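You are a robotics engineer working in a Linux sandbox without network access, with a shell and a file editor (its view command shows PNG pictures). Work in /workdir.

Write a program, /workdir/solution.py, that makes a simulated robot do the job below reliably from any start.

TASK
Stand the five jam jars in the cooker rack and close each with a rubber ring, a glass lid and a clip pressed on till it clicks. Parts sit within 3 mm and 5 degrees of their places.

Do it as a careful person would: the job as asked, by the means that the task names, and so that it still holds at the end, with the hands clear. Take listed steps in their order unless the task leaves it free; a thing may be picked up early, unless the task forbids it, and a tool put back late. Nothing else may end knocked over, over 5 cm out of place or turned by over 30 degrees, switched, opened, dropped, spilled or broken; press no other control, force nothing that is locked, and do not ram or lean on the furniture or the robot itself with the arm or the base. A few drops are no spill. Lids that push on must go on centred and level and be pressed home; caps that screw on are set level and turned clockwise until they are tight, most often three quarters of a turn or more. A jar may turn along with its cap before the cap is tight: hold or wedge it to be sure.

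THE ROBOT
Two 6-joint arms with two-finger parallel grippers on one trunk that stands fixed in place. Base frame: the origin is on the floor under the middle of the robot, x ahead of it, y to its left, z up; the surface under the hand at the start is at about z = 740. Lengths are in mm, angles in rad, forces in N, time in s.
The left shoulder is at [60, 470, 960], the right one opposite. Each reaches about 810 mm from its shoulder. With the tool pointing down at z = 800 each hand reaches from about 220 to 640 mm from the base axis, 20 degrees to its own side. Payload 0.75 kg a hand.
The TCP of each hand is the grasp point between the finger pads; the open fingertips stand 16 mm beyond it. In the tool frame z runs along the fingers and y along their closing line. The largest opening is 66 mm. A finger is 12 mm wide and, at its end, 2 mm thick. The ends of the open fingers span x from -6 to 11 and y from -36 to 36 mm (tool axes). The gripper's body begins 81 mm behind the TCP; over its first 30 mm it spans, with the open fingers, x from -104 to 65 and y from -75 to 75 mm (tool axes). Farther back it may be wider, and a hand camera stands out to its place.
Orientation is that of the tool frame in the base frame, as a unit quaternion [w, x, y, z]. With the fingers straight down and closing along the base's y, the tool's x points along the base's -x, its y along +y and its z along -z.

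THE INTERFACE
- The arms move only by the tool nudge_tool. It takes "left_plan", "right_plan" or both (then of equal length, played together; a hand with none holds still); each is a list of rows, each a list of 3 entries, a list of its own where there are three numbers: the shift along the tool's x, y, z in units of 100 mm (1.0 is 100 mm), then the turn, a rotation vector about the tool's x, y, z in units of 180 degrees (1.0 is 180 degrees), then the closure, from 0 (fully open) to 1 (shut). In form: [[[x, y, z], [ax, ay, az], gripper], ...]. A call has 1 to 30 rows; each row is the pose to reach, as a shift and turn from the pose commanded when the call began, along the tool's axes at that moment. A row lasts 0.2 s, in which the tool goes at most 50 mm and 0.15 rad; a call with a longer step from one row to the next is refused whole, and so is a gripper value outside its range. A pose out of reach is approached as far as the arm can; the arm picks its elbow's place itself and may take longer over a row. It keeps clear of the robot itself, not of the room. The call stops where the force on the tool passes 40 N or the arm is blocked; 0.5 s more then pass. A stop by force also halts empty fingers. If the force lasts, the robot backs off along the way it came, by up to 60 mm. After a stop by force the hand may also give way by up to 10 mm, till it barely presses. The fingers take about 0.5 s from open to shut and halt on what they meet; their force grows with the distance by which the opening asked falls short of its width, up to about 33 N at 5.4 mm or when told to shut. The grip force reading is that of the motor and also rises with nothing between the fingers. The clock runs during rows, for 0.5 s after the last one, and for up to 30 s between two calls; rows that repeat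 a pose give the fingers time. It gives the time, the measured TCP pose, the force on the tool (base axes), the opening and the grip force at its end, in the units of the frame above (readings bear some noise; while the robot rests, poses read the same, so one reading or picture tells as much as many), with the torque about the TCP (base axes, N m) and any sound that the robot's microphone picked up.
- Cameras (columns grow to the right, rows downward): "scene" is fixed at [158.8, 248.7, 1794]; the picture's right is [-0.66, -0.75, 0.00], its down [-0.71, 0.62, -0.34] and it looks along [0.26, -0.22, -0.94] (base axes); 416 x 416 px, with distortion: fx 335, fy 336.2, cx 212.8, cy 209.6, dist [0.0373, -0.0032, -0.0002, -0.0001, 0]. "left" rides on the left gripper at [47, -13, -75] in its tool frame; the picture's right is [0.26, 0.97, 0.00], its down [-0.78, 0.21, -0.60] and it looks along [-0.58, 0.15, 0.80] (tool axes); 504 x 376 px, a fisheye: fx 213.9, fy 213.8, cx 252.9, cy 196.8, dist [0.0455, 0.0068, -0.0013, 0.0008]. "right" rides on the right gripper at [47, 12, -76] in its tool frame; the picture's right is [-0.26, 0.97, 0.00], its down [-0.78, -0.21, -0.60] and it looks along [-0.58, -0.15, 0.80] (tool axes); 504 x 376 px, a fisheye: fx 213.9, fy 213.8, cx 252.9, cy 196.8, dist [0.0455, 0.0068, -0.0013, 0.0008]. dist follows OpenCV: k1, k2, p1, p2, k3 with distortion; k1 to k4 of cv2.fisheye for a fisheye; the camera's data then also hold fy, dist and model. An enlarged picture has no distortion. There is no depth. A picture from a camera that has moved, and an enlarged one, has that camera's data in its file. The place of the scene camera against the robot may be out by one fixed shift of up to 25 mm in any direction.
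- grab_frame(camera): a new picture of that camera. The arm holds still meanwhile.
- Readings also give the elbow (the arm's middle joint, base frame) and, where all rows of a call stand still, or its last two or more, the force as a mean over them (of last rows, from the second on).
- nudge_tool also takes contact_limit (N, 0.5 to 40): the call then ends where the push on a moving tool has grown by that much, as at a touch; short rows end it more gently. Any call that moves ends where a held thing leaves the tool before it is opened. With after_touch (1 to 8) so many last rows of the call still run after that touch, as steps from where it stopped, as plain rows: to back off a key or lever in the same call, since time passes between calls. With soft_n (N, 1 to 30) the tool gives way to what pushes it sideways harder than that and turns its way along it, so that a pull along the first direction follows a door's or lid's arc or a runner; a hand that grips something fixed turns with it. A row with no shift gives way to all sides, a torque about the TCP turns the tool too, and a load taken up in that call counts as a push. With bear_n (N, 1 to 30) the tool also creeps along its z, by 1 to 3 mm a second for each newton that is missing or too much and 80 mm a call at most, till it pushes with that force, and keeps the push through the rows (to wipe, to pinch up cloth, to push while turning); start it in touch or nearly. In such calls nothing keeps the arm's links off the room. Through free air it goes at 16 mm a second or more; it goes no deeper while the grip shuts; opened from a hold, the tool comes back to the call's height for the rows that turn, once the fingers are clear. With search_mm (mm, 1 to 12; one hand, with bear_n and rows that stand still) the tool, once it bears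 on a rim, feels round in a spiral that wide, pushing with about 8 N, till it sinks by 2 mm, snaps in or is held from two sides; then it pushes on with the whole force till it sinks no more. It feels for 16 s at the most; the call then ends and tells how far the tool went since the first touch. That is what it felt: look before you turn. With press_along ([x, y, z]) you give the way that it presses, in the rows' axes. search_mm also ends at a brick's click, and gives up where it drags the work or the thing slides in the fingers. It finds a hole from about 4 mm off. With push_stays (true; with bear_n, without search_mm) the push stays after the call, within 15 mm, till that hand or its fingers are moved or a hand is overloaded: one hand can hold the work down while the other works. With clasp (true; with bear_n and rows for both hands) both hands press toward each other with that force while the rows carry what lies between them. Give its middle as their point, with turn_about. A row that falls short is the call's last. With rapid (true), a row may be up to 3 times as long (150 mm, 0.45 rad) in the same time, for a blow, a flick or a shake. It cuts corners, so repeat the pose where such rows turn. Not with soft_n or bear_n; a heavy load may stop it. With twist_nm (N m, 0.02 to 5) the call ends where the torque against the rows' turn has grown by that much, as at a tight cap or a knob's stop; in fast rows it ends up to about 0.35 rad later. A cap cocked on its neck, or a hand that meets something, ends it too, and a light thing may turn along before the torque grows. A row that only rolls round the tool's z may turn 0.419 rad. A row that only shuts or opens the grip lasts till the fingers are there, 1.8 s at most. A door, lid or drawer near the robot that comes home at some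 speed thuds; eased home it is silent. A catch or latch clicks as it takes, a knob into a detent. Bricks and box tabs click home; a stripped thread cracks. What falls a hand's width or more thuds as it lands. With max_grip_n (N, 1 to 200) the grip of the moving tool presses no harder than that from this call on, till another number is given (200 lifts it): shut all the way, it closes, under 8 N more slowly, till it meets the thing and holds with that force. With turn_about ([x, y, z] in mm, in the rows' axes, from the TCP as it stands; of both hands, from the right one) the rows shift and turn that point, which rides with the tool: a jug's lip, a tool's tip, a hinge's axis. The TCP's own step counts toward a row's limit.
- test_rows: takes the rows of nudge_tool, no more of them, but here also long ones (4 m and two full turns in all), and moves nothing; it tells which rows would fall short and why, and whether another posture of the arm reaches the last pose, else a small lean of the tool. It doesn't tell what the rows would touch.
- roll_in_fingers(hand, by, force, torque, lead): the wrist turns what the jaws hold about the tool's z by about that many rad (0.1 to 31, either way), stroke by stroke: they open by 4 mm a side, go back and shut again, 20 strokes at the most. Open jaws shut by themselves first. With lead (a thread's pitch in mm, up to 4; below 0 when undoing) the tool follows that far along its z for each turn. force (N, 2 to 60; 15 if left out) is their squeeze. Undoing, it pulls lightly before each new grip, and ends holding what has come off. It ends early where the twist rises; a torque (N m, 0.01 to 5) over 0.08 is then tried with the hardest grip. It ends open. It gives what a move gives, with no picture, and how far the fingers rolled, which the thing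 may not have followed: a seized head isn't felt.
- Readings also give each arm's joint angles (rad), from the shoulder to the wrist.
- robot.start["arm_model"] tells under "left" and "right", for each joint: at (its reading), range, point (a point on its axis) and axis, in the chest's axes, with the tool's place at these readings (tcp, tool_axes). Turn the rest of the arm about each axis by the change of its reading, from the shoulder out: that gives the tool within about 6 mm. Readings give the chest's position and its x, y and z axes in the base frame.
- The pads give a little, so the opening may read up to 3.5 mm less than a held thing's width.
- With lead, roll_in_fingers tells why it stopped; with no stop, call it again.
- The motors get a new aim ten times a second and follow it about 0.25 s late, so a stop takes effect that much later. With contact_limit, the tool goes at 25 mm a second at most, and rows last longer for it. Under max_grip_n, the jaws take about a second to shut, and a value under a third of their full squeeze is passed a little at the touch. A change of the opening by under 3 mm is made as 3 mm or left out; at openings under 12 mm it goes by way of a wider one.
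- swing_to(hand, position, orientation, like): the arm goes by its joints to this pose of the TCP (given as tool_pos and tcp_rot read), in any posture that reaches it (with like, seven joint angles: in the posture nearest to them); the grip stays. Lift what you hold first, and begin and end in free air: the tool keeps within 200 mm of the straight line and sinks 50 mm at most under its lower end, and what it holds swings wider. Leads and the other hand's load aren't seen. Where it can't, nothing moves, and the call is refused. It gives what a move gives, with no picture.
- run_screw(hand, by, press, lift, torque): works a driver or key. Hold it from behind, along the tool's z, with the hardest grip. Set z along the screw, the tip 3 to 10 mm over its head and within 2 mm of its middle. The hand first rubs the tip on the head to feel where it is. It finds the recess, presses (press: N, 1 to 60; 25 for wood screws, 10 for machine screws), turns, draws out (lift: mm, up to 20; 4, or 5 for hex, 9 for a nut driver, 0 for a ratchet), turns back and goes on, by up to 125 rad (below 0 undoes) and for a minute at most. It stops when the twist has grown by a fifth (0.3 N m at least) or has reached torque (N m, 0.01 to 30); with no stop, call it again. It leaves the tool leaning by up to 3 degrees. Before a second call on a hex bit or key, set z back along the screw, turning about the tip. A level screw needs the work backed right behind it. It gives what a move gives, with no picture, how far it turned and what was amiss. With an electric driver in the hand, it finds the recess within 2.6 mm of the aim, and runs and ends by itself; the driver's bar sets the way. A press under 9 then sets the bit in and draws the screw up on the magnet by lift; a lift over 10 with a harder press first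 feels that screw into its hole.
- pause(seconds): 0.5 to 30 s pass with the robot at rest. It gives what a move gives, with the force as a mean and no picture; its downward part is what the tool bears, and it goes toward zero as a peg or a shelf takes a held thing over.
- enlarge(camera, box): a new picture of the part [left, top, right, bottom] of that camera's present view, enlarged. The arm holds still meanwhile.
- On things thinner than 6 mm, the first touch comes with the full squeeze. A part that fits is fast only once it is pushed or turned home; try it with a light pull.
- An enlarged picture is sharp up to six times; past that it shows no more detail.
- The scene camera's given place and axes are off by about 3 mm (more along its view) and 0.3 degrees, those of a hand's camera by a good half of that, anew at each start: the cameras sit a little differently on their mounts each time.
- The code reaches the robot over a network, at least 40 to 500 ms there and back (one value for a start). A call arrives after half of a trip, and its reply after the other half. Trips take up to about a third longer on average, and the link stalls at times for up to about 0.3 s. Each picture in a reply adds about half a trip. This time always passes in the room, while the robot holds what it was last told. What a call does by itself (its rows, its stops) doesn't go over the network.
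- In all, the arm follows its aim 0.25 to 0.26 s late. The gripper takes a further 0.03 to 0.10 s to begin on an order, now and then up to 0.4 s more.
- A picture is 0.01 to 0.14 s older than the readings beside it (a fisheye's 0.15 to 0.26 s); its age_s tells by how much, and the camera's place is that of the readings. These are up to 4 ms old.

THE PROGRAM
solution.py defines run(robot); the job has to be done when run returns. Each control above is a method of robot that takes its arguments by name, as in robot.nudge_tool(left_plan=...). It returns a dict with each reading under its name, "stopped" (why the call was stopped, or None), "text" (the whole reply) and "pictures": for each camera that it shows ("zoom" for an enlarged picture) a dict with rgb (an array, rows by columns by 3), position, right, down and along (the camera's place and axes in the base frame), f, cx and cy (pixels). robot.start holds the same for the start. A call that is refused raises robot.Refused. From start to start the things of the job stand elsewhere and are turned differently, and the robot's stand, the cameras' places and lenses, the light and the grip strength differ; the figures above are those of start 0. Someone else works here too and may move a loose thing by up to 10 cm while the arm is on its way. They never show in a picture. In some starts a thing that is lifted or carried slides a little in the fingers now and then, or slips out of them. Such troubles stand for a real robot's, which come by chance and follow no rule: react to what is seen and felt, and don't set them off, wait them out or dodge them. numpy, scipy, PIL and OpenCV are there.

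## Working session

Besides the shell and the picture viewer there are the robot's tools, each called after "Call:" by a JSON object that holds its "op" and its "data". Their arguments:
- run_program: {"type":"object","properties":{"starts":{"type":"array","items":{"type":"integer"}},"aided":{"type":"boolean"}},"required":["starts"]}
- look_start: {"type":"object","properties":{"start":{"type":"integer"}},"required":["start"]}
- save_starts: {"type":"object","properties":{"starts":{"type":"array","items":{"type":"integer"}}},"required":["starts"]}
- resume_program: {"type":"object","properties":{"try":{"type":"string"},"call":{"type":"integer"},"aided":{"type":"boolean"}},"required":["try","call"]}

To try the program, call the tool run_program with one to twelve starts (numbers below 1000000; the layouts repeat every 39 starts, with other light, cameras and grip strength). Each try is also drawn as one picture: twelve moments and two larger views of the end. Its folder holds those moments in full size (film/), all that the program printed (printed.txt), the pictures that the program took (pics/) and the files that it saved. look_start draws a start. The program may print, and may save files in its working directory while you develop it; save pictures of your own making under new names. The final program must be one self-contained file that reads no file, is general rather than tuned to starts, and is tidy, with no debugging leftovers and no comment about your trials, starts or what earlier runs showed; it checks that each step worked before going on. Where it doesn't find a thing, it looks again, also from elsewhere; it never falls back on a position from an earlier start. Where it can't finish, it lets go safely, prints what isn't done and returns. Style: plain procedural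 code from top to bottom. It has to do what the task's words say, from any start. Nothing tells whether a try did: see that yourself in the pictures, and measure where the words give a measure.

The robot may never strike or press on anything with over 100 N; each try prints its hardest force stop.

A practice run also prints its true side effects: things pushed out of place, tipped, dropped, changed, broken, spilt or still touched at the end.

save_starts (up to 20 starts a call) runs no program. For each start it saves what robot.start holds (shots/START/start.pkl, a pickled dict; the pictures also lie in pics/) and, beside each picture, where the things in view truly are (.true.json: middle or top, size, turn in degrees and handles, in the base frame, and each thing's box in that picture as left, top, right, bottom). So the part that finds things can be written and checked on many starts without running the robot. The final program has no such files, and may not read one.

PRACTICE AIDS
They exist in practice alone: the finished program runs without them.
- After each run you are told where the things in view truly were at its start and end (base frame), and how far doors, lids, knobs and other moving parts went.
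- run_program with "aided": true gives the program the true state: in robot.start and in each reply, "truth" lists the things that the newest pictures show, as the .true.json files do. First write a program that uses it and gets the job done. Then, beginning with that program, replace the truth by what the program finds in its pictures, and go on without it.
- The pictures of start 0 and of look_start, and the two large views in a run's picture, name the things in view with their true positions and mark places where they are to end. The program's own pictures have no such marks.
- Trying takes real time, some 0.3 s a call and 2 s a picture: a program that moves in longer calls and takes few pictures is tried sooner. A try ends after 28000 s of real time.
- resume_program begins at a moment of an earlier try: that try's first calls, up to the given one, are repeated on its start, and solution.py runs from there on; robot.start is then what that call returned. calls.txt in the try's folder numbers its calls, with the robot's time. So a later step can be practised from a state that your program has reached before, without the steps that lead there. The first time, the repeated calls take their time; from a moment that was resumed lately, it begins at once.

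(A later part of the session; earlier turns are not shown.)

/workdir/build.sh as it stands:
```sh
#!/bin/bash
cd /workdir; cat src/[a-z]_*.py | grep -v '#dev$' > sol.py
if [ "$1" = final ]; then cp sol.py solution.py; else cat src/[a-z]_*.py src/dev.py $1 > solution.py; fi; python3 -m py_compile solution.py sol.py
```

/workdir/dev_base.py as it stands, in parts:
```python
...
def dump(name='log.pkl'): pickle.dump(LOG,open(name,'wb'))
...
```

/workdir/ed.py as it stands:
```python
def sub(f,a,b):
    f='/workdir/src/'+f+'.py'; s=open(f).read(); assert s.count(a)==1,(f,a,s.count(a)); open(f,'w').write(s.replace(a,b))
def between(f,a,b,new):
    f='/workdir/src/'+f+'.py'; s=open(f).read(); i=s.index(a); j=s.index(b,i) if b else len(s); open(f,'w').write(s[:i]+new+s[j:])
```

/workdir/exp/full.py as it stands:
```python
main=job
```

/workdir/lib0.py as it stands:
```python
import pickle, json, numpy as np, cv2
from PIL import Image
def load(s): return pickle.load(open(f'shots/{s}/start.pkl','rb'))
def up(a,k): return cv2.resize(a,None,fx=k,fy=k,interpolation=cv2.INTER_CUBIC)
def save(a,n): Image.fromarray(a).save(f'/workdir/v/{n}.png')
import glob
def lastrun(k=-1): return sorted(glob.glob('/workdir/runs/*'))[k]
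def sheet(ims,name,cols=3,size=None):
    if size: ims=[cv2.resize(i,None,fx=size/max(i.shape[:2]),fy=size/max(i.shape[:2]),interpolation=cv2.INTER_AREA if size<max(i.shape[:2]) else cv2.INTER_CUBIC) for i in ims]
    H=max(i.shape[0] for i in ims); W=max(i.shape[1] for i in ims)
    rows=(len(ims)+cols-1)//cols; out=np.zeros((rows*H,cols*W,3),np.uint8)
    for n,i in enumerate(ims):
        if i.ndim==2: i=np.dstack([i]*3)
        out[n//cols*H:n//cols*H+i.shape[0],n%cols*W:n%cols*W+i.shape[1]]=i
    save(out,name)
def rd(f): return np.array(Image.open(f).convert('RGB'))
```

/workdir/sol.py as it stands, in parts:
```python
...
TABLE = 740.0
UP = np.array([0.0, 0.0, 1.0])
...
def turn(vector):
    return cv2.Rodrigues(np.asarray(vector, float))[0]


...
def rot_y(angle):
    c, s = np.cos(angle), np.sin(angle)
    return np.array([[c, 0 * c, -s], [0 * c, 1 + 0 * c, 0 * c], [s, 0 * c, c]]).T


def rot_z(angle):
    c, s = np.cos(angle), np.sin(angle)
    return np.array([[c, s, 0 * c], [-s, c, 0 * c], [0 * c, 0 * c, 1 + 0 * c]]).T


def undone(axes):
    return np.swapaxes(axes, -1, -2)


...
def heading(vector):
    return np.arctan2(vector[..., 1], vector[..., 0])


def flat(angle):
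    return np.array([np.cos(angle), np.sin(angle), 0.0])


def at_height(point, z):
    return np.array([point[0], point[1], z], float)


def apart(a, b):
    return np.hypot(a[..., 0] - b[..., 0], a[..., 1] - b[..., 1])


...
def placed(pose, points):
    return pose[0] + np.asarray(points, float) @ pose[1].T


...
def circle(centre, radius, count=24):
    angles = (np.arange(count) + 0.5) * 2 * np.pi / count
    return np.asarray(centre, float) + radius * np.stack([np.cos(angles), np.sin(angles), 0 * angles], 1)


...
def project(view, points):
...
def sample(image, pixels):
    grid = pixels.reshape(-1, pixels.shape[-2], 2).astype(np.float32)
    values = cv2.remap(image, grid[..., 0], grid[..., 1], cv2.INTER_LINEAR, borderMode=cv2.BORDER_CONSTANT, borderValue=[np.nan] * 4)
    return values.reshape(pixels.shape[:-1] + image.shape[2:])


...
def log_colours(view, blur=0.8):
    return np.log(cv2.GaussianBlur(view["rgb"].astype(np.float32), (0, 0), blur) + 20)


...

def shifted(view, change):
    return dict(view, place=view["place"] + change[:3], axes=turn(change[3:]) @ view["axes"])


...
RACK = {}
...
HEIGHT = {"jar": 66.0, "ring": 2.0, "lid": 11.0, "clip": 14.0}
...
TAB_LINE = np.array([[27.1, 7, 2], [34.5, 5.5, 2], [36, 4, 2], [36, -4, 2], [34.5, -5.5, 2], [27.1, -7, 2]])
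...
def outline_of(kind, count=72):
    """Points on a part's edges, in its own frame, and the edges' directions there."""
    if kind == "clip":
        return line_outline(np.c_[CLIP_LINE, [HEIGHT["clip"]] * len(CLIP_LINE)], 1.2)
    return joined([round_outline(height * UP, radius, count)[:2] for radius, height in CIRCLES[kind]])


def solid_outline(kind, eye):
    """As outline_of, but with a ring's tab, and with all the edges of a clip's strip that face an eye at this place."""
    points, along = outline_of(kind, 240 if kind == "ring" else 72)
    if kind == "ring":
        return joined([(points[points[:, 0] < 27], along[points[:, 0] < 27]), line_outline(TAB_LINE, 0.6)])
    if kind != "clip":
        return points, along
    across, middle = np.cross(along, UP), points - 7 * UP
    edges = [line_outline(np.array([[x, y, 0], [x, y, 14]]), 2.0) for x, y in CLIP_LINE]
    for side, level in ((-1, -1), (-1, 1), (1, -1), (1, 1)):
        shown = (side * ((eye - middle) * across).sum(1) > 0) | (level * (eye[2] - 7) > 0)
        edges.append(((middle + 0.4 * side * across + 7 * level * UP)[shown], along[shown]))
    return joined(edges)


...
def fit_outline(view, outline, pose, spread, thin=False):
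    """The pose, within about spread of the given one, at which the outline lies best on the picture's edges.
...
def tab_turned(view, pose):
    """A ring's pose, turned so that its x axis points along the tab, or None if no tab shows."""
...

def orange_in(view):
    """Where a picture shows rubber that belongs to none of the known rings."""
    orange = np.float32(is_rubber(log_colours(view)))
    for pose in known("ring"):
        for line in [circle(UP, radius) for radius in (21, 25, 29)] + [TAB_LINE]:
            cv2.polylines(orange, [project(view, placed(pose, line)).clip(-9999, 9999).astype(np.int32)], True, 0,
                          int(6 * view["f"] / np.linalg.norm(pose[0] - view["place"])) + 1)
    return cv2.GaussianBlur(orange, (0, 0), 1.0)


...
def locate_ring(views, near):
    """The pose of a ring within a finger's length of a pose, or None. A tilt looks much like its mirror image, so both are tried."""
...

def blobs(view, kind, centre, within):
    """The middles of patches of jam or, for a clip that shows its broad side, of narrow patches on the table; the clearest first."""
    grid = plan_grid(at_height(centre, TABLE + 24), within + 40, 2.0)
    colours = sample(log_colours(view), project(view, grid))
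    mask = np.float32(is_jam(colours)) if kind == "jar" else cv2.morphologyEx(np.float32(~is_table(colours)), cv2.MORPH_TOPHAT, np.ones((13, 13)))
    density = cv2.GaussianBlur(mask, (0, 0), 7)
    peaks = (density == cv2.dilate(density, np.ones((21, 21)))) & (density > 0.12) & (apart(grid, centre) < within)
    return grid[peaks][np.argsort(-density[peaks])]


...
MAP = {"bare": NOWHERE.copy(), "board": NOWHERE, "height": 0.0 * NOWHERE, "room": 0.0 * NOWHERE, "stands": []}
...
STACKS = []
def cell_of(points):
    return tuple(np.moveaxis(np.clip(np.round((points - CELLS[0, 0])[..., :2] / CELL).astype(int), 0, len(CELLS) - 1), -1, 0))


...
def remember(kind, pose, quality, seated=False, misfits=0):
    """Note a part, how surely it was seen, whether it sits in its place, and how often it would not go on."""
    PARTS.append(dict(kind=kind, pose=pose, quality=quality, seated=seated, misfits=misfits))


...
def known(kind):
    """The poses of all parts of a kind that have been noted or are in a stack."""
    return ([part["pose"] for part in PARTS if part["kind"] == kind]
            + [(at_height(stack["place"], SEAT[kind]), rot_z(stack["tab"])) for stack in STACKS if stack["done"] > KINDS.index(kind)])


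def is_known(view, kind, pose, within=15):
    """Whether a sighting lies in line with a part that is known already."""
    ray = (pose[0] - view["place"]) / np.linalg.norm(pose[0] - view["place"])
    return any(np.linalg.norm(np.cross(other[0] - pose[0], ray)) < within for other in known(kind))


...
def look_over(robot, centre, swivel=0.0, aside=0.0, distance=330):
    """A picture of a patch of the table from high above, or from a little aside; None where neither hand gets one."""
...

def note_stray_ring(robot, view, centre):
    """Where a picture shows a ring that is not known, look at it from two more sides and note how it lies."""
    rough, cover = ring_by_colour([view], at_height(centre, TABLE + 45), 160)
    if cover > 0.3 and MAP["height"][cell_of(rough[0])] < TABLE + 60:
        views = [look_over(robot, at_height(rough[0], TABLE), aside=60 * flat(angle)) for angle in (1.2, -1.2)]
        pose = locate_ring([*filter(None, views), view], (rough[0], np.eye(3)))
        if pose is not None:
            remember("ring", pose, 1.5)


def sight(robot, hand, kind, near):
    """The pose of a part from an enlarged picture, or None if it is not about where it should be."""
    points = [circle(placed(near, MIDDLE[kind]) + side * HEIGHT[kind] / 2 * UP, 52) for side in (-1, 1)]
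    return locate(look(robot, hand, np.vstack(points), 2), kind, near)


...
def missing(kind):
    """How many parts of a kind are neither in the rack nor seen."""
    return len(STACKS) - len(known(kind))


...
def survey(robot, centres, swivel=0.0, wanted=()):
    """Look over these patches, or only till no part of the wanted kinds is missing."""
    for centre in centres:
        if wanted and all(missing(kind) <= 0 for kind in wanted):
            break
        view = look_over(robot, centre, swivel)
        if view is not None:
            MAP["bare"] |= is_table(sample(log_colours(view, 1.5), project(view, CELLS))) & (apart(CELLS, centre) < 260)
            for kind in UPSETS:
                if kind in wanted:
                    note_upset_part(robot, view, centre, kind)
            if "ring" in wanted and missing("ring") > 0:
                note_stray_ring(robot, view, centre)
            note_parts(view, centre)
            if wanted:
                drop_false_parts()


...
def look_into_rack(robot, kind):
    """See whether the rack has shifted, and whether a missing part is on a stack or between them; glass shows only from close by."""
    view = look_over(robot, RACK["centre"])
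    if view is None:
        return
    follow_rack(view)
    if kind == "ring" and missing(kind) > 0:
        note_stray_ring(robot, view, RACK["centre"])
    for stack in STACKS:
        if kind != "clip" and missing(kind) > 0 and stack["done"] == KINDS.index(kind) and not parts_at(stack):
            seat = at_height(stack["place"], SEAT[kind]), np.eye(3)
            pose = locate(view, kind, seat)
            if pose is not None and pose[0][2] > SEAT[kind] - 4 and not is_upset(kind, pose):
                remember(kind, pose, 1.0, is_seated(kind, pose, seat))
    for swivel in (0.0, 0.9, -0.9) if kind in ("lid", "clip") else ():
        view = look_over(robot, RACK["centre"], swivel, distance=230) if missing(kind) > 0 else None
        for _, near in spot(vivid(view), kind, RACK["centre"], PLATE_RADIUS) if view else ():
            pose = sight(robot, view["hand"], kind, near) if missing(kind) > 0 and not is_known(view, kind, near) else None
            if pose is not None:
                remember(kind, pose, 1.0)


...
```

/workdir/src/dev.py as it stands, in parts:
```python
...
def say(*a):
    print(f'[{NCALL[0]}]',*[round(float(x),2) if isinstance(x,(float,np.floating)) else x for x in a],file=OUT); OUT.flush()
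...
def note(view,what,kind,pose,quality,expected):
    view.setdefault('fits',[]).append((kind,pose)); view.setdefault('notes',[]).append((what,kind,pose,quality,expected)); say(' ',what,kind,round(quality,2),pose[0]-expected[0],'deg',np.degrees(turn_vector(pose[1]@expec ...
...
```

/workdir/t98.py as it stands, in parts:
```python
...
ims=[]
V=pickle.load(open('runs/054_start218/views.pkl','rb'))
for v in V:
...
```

View /workdir/v/a.png

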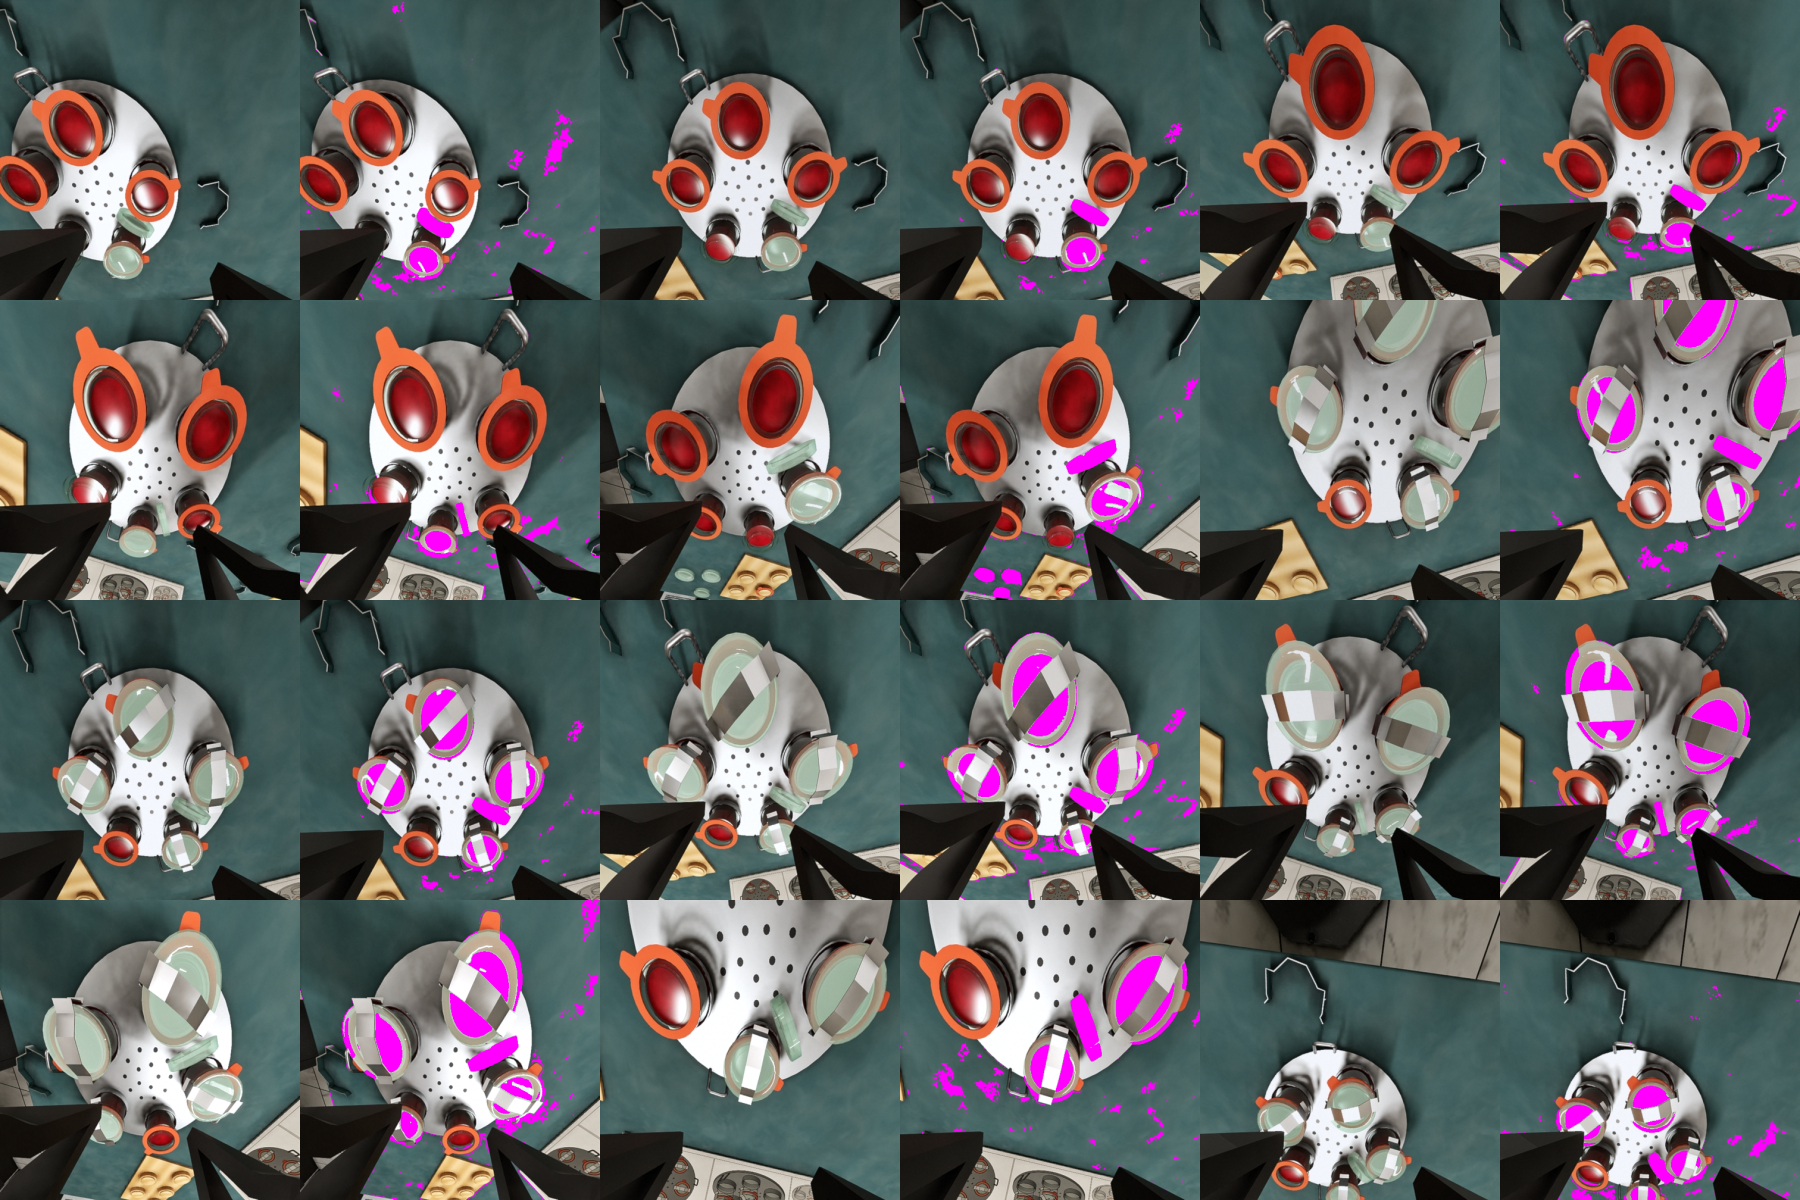

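```bash
cd /workdir && for d in runs/0[2-5]*; do awk -v d=$d '/MOVE /{k=$3} /PUT FAILED (0.0|0\.[0-9])/{ if(k=="lid") print d, $1, prev } {prev=$0}' $d/out.txt 2>/dev/null; done | cut -c1-100; grep -h "MOVE lid" runs/0[2-5]*/out.txt | awk '{print}' | sed -E 's/ +/ /g; s/\[ /[/g' | awk '{z=$10; gsub(/\]/,"",z); if (z+0>744 && z+0<805) print}' | head -30
```

```text
runs/026_start1 [504] [504] STOP stopped in row 8 (right hand): the held thing left the tool; the co
runs/037_start118 [763] [761] INJECT rise [ 301.6 -426.9  792.5]
runs/037_start118 [783] [783] STOP stopped in row 5 (right hand): the held thing left the tool; the 
runs/037_start119 [612] [610] INJECT rise [ 376.9 -177.1  790.8]
runs/037_start127 [596] [594] INJECT swing [434.4 -70.2 894.9]
runs/037_start158 [1019] [1018] TEXT heard: thud
runs/037_start173 [641] [640] TEXT heard: thud
runs/037_start86 [927] [925] INJECT rise [366.3 -13.2 791.6]
runs/037_start91 [613] [611] INJECT swing [ 406.7 -155.2  884.5]
runs/037_start96 [507] [505] INJECT swing [425.4 -91.8 888.1]
runs/038_start120 [650] [648] INJECT rise [ 358.4 -331.2  792.1]
runs/038_start121 [608] [607] TEXT heard: thud
runs/038_start122 [614] [612] INJECT rise [ 299.  -108.6  786.9]
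runs/038_start125 [751] [750] TEXT heard: thud
runs/038_start130 [680] [678] INJECT rise [313.5  58.2 794.9]
runs/038_start130 [756] [756] STOP stopped in row 7 (right hand): the held thing left the tool; the 
runs/038_start135 [651] [649] INJECT down [432.  -54.3 890.1]
runs/038_start157 [663] [661] INJECT down [432.1 -86.  888.9]
runs/038_start197 [551] [550] TEXT heard: thud
runs/039_start123 [776] [775] TEXT heard: thud
runs/039_start124 [677] [675] INJECT swing [456.4  23.5 895.7]
runs/039_start126 [670] [669] TEXT heard: thud
runs/039_start128 [792] [791] TEXT heard: thud
runs/039_start131 [611] [609] INJECT down [410.    5.2 893.3]
runs/039_start132 [762] [760] INJECT swing [ 448.  -135.5  881.6]
runs/039_start133 [562] [560] INJECT rise [ 329.9 -319.6  792.4]
runs/040_start160 [980] [978] INJECT [374.1 -52.2 748. ]
runs/040_start161 [731] [729] INJECT [509.7 -45.4 748. ]
runs/040_start162 [566] [564] INJECT [436. -19. 748.]
runs/040_start164 [1098] [1096] INJECT [559.4 -21.4 748. ]
runs/040_start165 [813] [811] INJECT [433.8 156.3 748. ]
runs/041_start166 [704] [703] TEXT heard: thud
runs/041_start167 [776] [774] INJECT [537.4 -18.2 748. ]
runs/041_start168 [869] [867] INJECT [567.1  30.4 748. ]
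runs/041_start170 [633] [631] INJECT [472.6 -11.  748. ]
runs/041_start171 [707] [706] TEXT heard: thud
runs/044_start158 [633] [632] TEXT heard: thud
runs/044_start168 [826] [825] TEXT heard: thud
runs/044_start169 [815] [813] INJECT [467.6 -33.8 748. ]
runs/044_start173 [869] [867] INJECT [471.  -32.8 748. ]
runs/044_start174 [847] [846] TEXT heard: thud
runs/044_start175 [809] [807] INJECT [430.7 -70.3 748. ]
runs/046_start23 [685] [685] STOP stopped in row 6 (right hand): the held thing left the tool; the c
runs/054_start218 [875] [875] STOP stopped in row 4 (left hand): the held thing left the tool; the c
runs/054_start46 [498] [498] STOP stopped in row 6 (right hand): the held thing left the tool; the c
[855] MOVE lid right 60 66 0.71 [434. -182.4 746.7] -> [270. -240. 782.] relay
[994] MOVE lid right 8 66 27.25 [415.4 -23.9 749.5] -> [492.7 -50.9 810. ] seat
[1008] MOVE lid right 8 66 26.44 [415.1 -23.9 749.1] -> [492.7 -50.9 810. ] seat
[1110] MOVE lid right 8 66 19.48 [415.4 -24.2 749.1] -> [330. -260. 740.] relay
[751] MOVE lid right 32 66 28.29 [480.8 -38.2 749.8] -> [562. -52.9 810. ] seat
[920] MOVE lid left 8 66 21.73 [464. 146.6 749.5] -> [470. 300. 740.] relay
[821] MOVE lid right 43 66 7.17 [482.6 18. 748.7] -> [390. -280. 740.] relay
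[903] MOVE lid right 32 66 6.81 [553.1 -11.4 749.2] -> [310. -320. 740.] relay
[921] MOVE lid right 32 66 6.78 [553.1 -11.6 748.9] -> [310. -320. 740.] relay
[747] MOVE lid right 8 66 6.39 [470.7 -57.7 749.3] -> [410. -400. 740.] relay
[826] MOVE lid right 43 66 7.14 [477.4 -20.7 748.6] -> [290. -220. 740.] relay
[760] MOVE lid left 8 66 8.66 [485.8 47. 748.5] -> [510. 380. 740.] relay
[1035] MOVE lid right 20 66 6.93 [504.5 -12.7 749.8] -> [330. -360. 740.] relay
[935] MOVE lid right 20 66 6.62 [460.3 -85.3 750. ] -> [330. -400. 740.] relay
[950] MOVE lid right 20 66 6.94 [459.4 -85.4 749.2] -> [330. -400. 740.] relay
[964] MOVE lid right 20 66 6.56 [459.9 -85.8 749.6] -> [330. -400. 740.] relay
[1374] MOVE lid right 20 66 10.78 [460.1 -85.6 749.9] -> [390. 100. 740.] relay
[1389] MOVE lid right 20 66 10.7 [460.4 -85.5 750.1] -> [390. 100. 740.] relay
[1406] MOVE lid right 20 66 10.74 [460.5 -85.5 750. ] -> [390. 100. 740.] relay
[2005] MOVE lid right 8 66 6.69 [460.3 -85.6 749.7] -> [310. -220. 740.] relay
[967] MOVE lid right 32 66 7.55 [497.1 -7.4 748.2] -> [330. 100. 740.] relay
[1236] MOVE lid left 32 66 6.26 [465.5 -24.5 749.4] -> [490. 360. 740.] relay
```

```bash
cd /workdir && cat > t99.py <<'E'
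import pickle,numpy as np
from sol import *
from lib0 import *
cases={'040_start160':980,'040_start161':731,'040_start162':566,'040_start164':1098,'040_start165':813,'041_start166':704,'041_start167':776,'041_start168':869,'041_start170':633,'041_start171':707,'044_start158':633,'044_start168':826,'044_start169':815,'044_start173':869,'044_start174':847,'044_start175':809,'046_start23':685,'054_start218':875}
out={}; ims=[]
for r,c in cases.items():
    V=pickle.load(open(f'runs/{r}/views.pkl','rb'))
    def centred(v):
        p=project(v,v['rack']['centre']); return (abs(p/v['rgb'].shape[1::-1]-0.5)<0.22).all()
    W=[v for v in V if c<v['call']<c+45 and v['tag']=='again' and centred(v)]
    out[r]=W; print(r,[v['call'] for v in W])
    if W:
        v=W[-1]; cc=log_colours(v,1.0); R,g,b=np.moveaxis(cc,-1,0)
        m=(g-R>0.05)&(g-R<0.19)&(g-b>0.03)
        im=v['rgb'].copy(); im[m]=(255,0,255); ims+=[v['rgb'],im]
pickle.dump(out,open('lidviews.pkl','wb'))
sheet(ims,'a',8,240)
E
OMP_NUM_THREADS=1 timeout 500 python3 t99.py
```

```text
040_start160 [987, 990, 993, 994, 1008, 1022]
040_start161 [738, 741, 744, 747, 750, 751, 767]
040_start162 [576, 581, 584, 587, 590]
040_start164 [1107, 1110, 1113, 1114]
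040_start165 [824, 827, 830, 833, 834]
041_start166 [713, 716, 719, 720]
041_start167 [787, 790, 793, 794]
041_start168 [877, 882, 885, 889, 890]
041_start170 [640, 643, 646]
041_start171 [714, 717, 720, 721]
044_start158 [642, 645, 648, 651]
044_start168 [835, 838, 841, 845, 851, 852, 863]
044_start169 [822, 825, 828, 829]
044_start173 [876, 879, 882, 883]
044_start174 [854, 857, 860, 861]
044_start175 [819, 822, 825, 829, 832]
046_start23 [694]
054_start218 [887, 890, 893, 896, 899]
```

View /workdir/v/a.png

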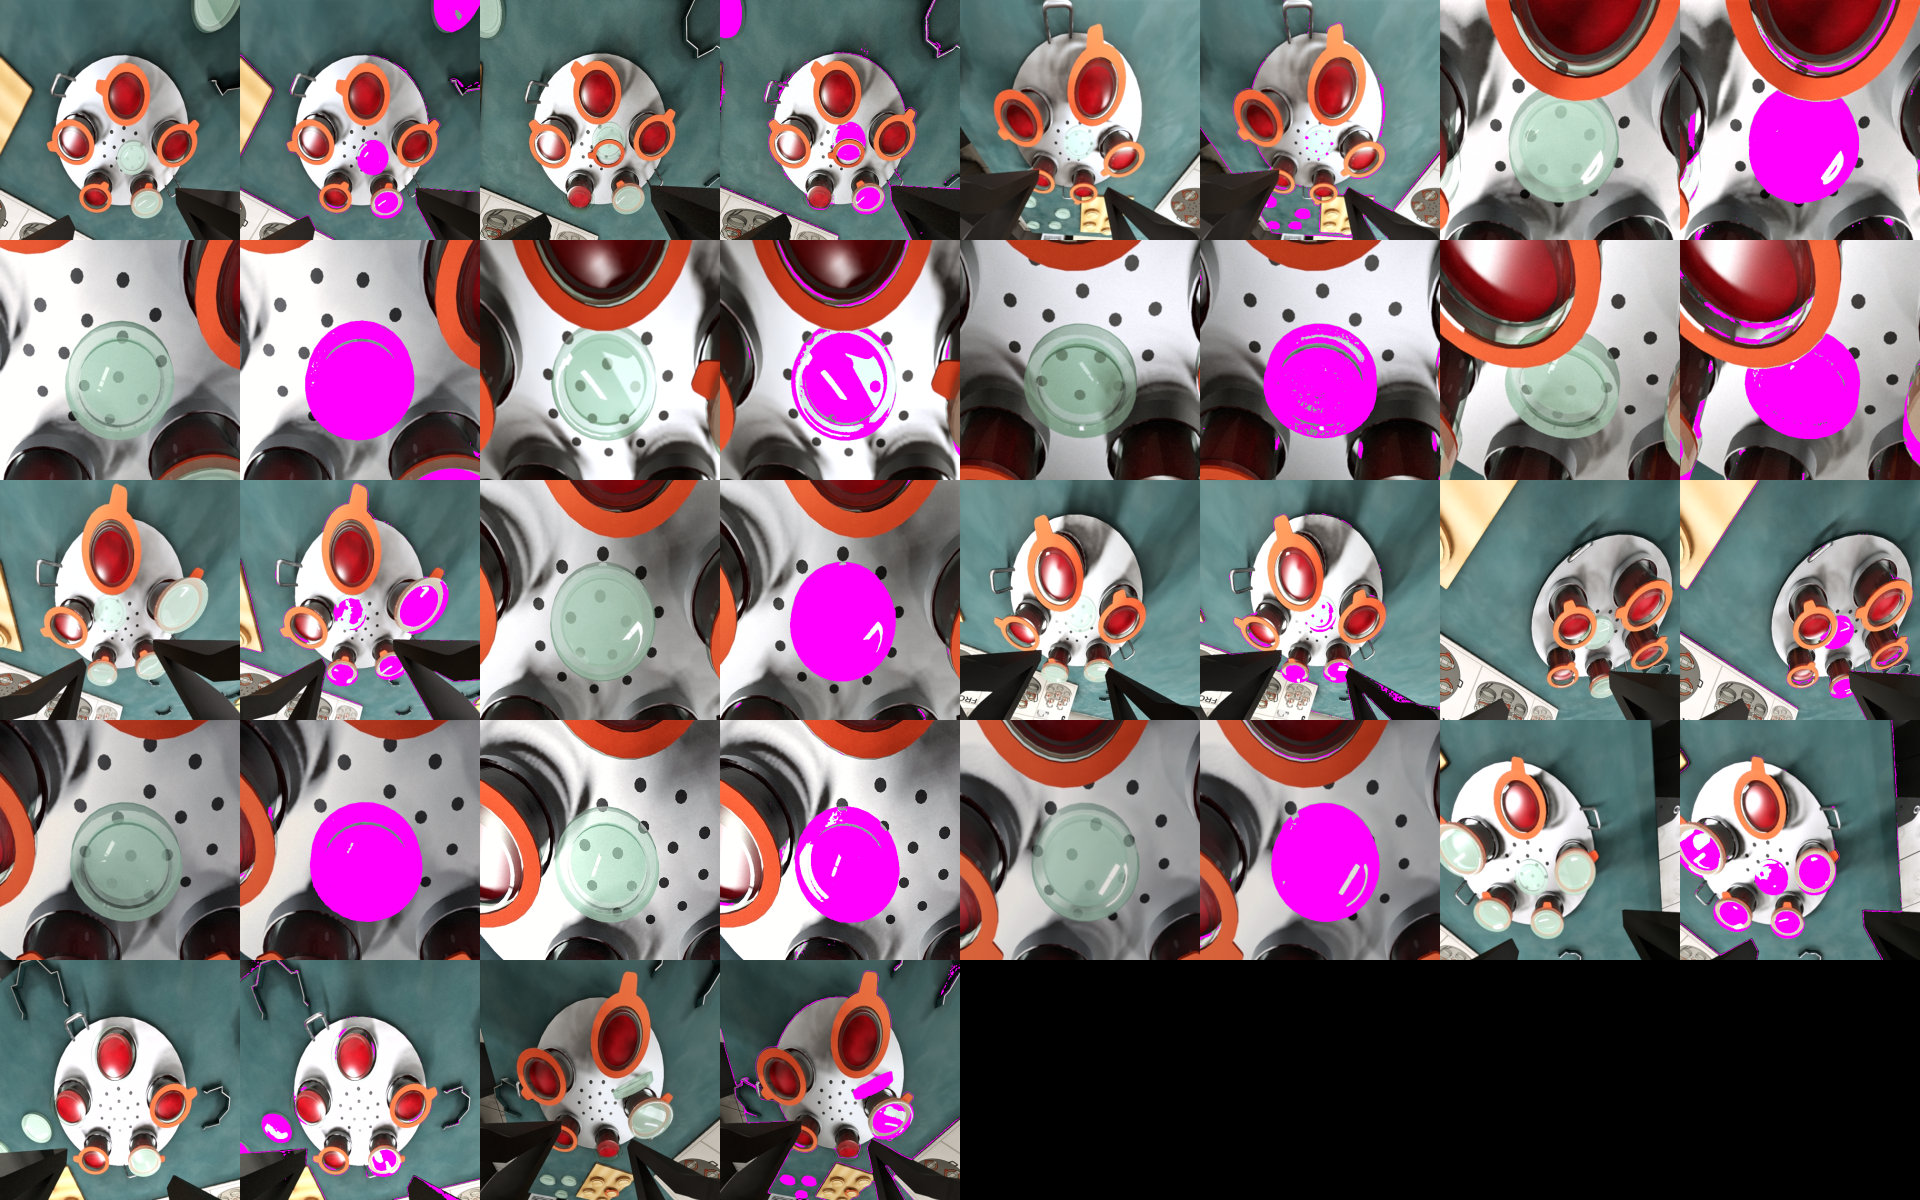

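```bash
cd /workdir && cat > e94.py <<'E'
from ed import *
sub('a_core','''def shifted(view, change):''','''def is_glass(colours):
    red, green, blue = np.moveaxis(colours, -1, 0)
    return (abs(green - red - 0.12) < 0.07) & (green - blue > 0.03)


def shifted(view, change):''')
between('c_parts','def orange_in(view):','def blobs(','''def stray_colour(view, kind):
    """Where a picture shows a ring's rubber or a lid's glass that belongs to no known part."""
    mask = np.float32((is_rubber if kind == "ring" else is_glass)(log_colours(view)))
    lines = [circle(UP, radius) for radius in (21, 25, 29)] + [TAB_LINE] if kind == "ring" else [circle(6 * UP, radius) for radius in range(1, 34, 4)]
    for pose in known(kind):
        cv2.polylines(mask, list(project(view, placed(pose, line)).clip(-9999, 9999).astype(np.int32) for line in lines), True, 0,
                      int(6 * view["f"] / np.linalg.norm(pose[0] - view["place"])) + 1)
    return cv2.GaussianBlur(mask, (0, 0), 1.0)


def rims(kind, inset):
    """Points this far inside the two rims of a ring or a lid."""
    circles = ((21.2 + inset, 1), (28 - inset, 1)) if kind == "ring" else ((28 - inset, inset), (28 - inset, HEIGHT[kind] - inset))
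    return np.vstack([circle(height * UP, radius, 20 + k) for k, (radius, height) in enumerate(circles)])


def rough_by_colour(views, kind, near, within):
    """The rough pose of a ring or a lid that lies or leans any way about here, and how well it covers its colour in the pictures."""
    masks, rng = [stray_colour(view, kind) for view in views], np.random.default_rng(2)

    def coloured(points):
        return np.mean([np.nan_to_num(sample(mask, project(view, points))) for mask, view in zip(masks, views)], 0)

    def cover(tries, step):
        axes = undone(Rotation.from_rotvec(tries[:, 3:]).as_matrix())
        on, off = (coloured(tries[:, None, :3] + rims(kind, inset) @ axes) for inset in (step, -step))
        return (on - off).mean(1) - 0.02 * np.maximum(apart(tries, near) - within, 0)

    points = near + rng.uniform(-1, 1, (600, 600, 3)) * [within + 25, within + 25, 50]
    points = points[(coloured(points) > 0.6) & (points[..., 2] > TABLE - 5)]
    if len(points) < 10:
        return None, 0.0
    tilts = rot_z(rng.uniform(0, 2 * np.pi, 20000))[:, :, 0] * 1.5 * rng.uniform(0, 1, (20000, 1)) ** (1.5 if kind == "ring" else 0.7)
    tries = np.c_[rng.choice(points, 20000) - Rotation.from_rotvec(tilts).apply(rng.choice(rims(kind, 3.4), 20000)), tilts]
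    for step in (3.4, 3.4, 3.4, 2.7, 2, 1.5, 1.2, 1, 0.8):
        best = tries[np.argsort(-cover(tries, step))[:60]]
        across = rng.normal(0, 0.5, (3000, 1)) * (rng.choice(best, 3000) - rng.choice(best, 3000))
        tries = np.vstack([best, np.repeat(best, 50, 0) + across + step * rng.normal(0, [0.3, 0.3, 0.5, 0.02, 0.02, 0], (3000, 6))])
    return (best[0, :3], turn(best[0, 3:])), cover(best[:1], 3)[0]


def locate_by_colour(views, kind, near):
    """The pose of a ring or a lid within a finger's length of a pose, or None. A tilt looks much like its mirror image, so both are tried."""
    rough, cover = rough_by_colour(views, kind, near[0], 25)
    if cover < 0.3:
        return None
    fits = []
    for view in views:
        ray = (view["place"] - rough[0]) / np.linalg.norm(view["place"] - rough[0])
        mirrored = 2 * (rough[1][:, 2] @ ray) * ray - rough[1][:, 2]
        for place, normal in ((rough[0], rough[1][:, 2]), (rough[0], mirrored), (rough[0], UP), (near[0], UP)):
            start = place, rot_z(heading(normal)) @ rot_y(np.arctan(apart(normal, 0 * UP) / normal[2]))
            pose = fit_outline(view, outline_of(kind), start, [3, 3, 3] + [0.1 * (normal is not UP)] * 2 + [0])[0]
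            quality = np.mean([fit_outline(other, outline_of(kind), pose, [1, 1, 1, 0, 0, 0])[1] for other in views])
            fits.append((quality + 0.05 * (normal is UP) + 0.1 * (pose[1][:, 2] @ near[1][:, 2] - 1), pose))
    quality, pose = max(fits, key=lambda fit: fit[0])
    note(views[0], "sight", kind, pose, quality, (near[0], rot_z(heading(pose[1][:, 0])))); say("   cover", cover, "tilt", np.degrees(np.arccos(pose[1][2, 2])))  #dev
    if quality < 0.5 or is_known(views[0], kind, pose, 7):
        return None
    pose = pose[0], pose[1] @ rot_z(heading(near[1][:, 0] @ pose[1]))
    return next(filter(None, (tab_turned(view, pose) for view in views if kind == "ring")), pose)


''')
sub('c_parts','''    if kind == "ring":
        return locate_ring([view], near)
''','''    if kind == "ring" or (kind == "lid" and near[1][2, 2] < 0.87):
        return locate_by_colour([view], kind, near)
''')
between('d_world','def note_stray_ring','def sight(','''def note_stray(robot, view, centre, kind):
    """Where a picture shows a missing ring or lid, look at it from two more sides and note how it lies."""
    rough, cover = rough_by_colour([view], kind, at_height(centre, TABLE + 45), 160) if missing(kind) > 0 else (None, 0.0)
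    say("stray", cover, rough and rough[0])  #dev
    if cover > 0.3 and MAP["height"][cell_of(rough[0])] < TABLE + 60:
        views = [look_over(robot, at_height(rough[0], TABLE), aside=60 * flat(angle)) for angle in (1.2, -1.2)]
        pose = locate_by_colour([*filter(None, views), view], kind, (rough[0], np.eye(3)))
        if pose is not None:
            remember(kind, pose, 1.5)


''')
sub('d_world','''            if "ring" in wanted and missing("ring") > 0:
                note_stray_ring(robot, view, centre)
''','''            if "ring" in wanted:
                note_stray(robot, view, centre, "ring")
''')
sub('f_job','''    if kind == "ring" and missing(kind) > 0:
        note_stray_ring(robot, view, RACK["centre"])
''','''    if kind == "ring":
        note_stray(robot, view, RACK["centre"], kind)
''')
sub('f_job','''            if pose is not None:
                remember(kind, pose, 1.0)


def look_again''','''            if pose is not None:
                remember(kind, pose, 1.0)
        if view and kind == "lid":
            note_stray(robot, view, RACK["centre"], kind)


def look_again''')
E
python3 e94.py && ./build.sh exp/full.py && cat > t100.py <<'E'
import pickle,numpy as np,time
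import sol
from sol import *
from lib0 import *
np.set_printoptions(precision=1,suppress=True,linewidth=200)
L=pickle.load(open('lidviews.pkl','rb'))
V=pickle.load(open('runs/054_start218/views.pkl','rb'))
L['054b']=[v for v in V if 1445<v['call']<1470][1:6]
ims=[]
def show(v,pose,t):
    im=v['rgb'].copy()
    if pose is not None:
        for p in project(v,placed(pose,outline_of('lid')[0][::2])): cv2.circle(im,tuple(np.int32(np.clip(p,-9,999).round())),1,(0,0,255),-1)
    cv2.putText(im,t,(5,22),0,.7,(255,255,0),2); ims.append(im)
for r in ('054_start218','054b'):
    W=L[r]
    for v in W: v['fingers']=np.float32(v['fingers'])
    A,R,P,S,M,n=pickle.load(open('runs/054_start218/end_1681.pkl','rb')); RACK.update(R); STACKS[:]=S
    if r!='054b':
        for s in STACKS: s['done']=3 if s['place'][0]>550 else 2
    for v in W:
        t=time.time(); rough,c=rough_by_colour([v],'lid',at_height(RACK['centre'],TABLE+45),160); print(r,v['call'],round(c,2),rough and rough[0],rough and np.degrees(np.arccos(rough[1][2,2])),round(time.time()-t,1))
        show(v,rough,f"{v['call']} {c:.2f}")
    rough,c=rough_by_colour(W[1:4],'lid',rough[0],25); print('multi',c,rough[0],rough[1][:,2])
    pose=locate_by_colour(W[1:4],'lid',(rough[0],np.eye(3))); print('->',pose and pose[0],pose and pose[1][:,2].round(2).tolist())
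    for v in W:
        p=locate_by_colour([v],'lid',pose or rough); print('  single',p and p[0],p and p[1][:,2].round(2).tolist()); show(v,pose or rough,'multi')
sheet(ims,'a',5,360)
E
OMP_NUM_THREADS=1 timeout 500 python3 t100.py
```

```text
054_start218 887 0.56 [517.1 196.1 775.9] 81.39647628556918 0.2
054_start218 890 0.67 [516.5 196.3 776.8] 82.85857888977364 0.2
054_start218 893 0.66 [519.1 196.8 772.4] 83.23793726551321 0.2
054_start218 896 0.91 [518.4 197.6 772.4] 84.76356531821716 0.2
054_start218 899 0.67 [518.1 196.4 773.4] 83.3219935582406 0.2
multi 0.7590519189834595 [517.8 196.7 774.8] [ 0.7 -0.7  0.1]
-> [517.4 196.8 775.6] [0.69, -0.72, 0.1]
  single [516.8 197.1 776.8] [0.68, -0.73, 0.1]
  single [517.9 196.9 774.3] [0.69, -0.72, 0.1]
  single [518.2 196.9 773.9] [0.69, -0.72, 0.09]
  single [520.4 200.5 772.7] [0.0, 0.0, 1.0]
  single [517.9 196.7 774.8] [0.68, -0.73, 0.12]
054b 1454 0.63 [516.8 196.4 776.2] 82.49541772777043 0.2
054b 1457 0.64 [518.6 196.3 773.8] 82.32149492711116 0.2
054b 1460 0.9 [518.9 198.  772.1] 84.89443005922216 0.2
054b 1463 0.81 [517.1 196.9 776.8] 78.27055495914416 0.2
054b 1466 0.66 [518.1 196.5 776.3] 82.86533669702784 0.2
multi 0.746898353099823 [518.3 196.3 774.3] [ 0.7 -0.7  0.1]
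-> [518.3 196.6 774.6] [0.69, -0.72, 0.1]
  single [515.2 196.2 780.3] [0.68, -0.72, 0.11]
  single [517.4 196.6 775.5] [0.68, -0.72, 0.1]
  single [520.  198.1 771.9] [0.68, -0.72, 0.11]
  single [517.2 196.4 778.1] [0.67, -0.73, 0.13]
  single [518.2 196.3 776.5] [0.67, -0.73, 0.12]
```

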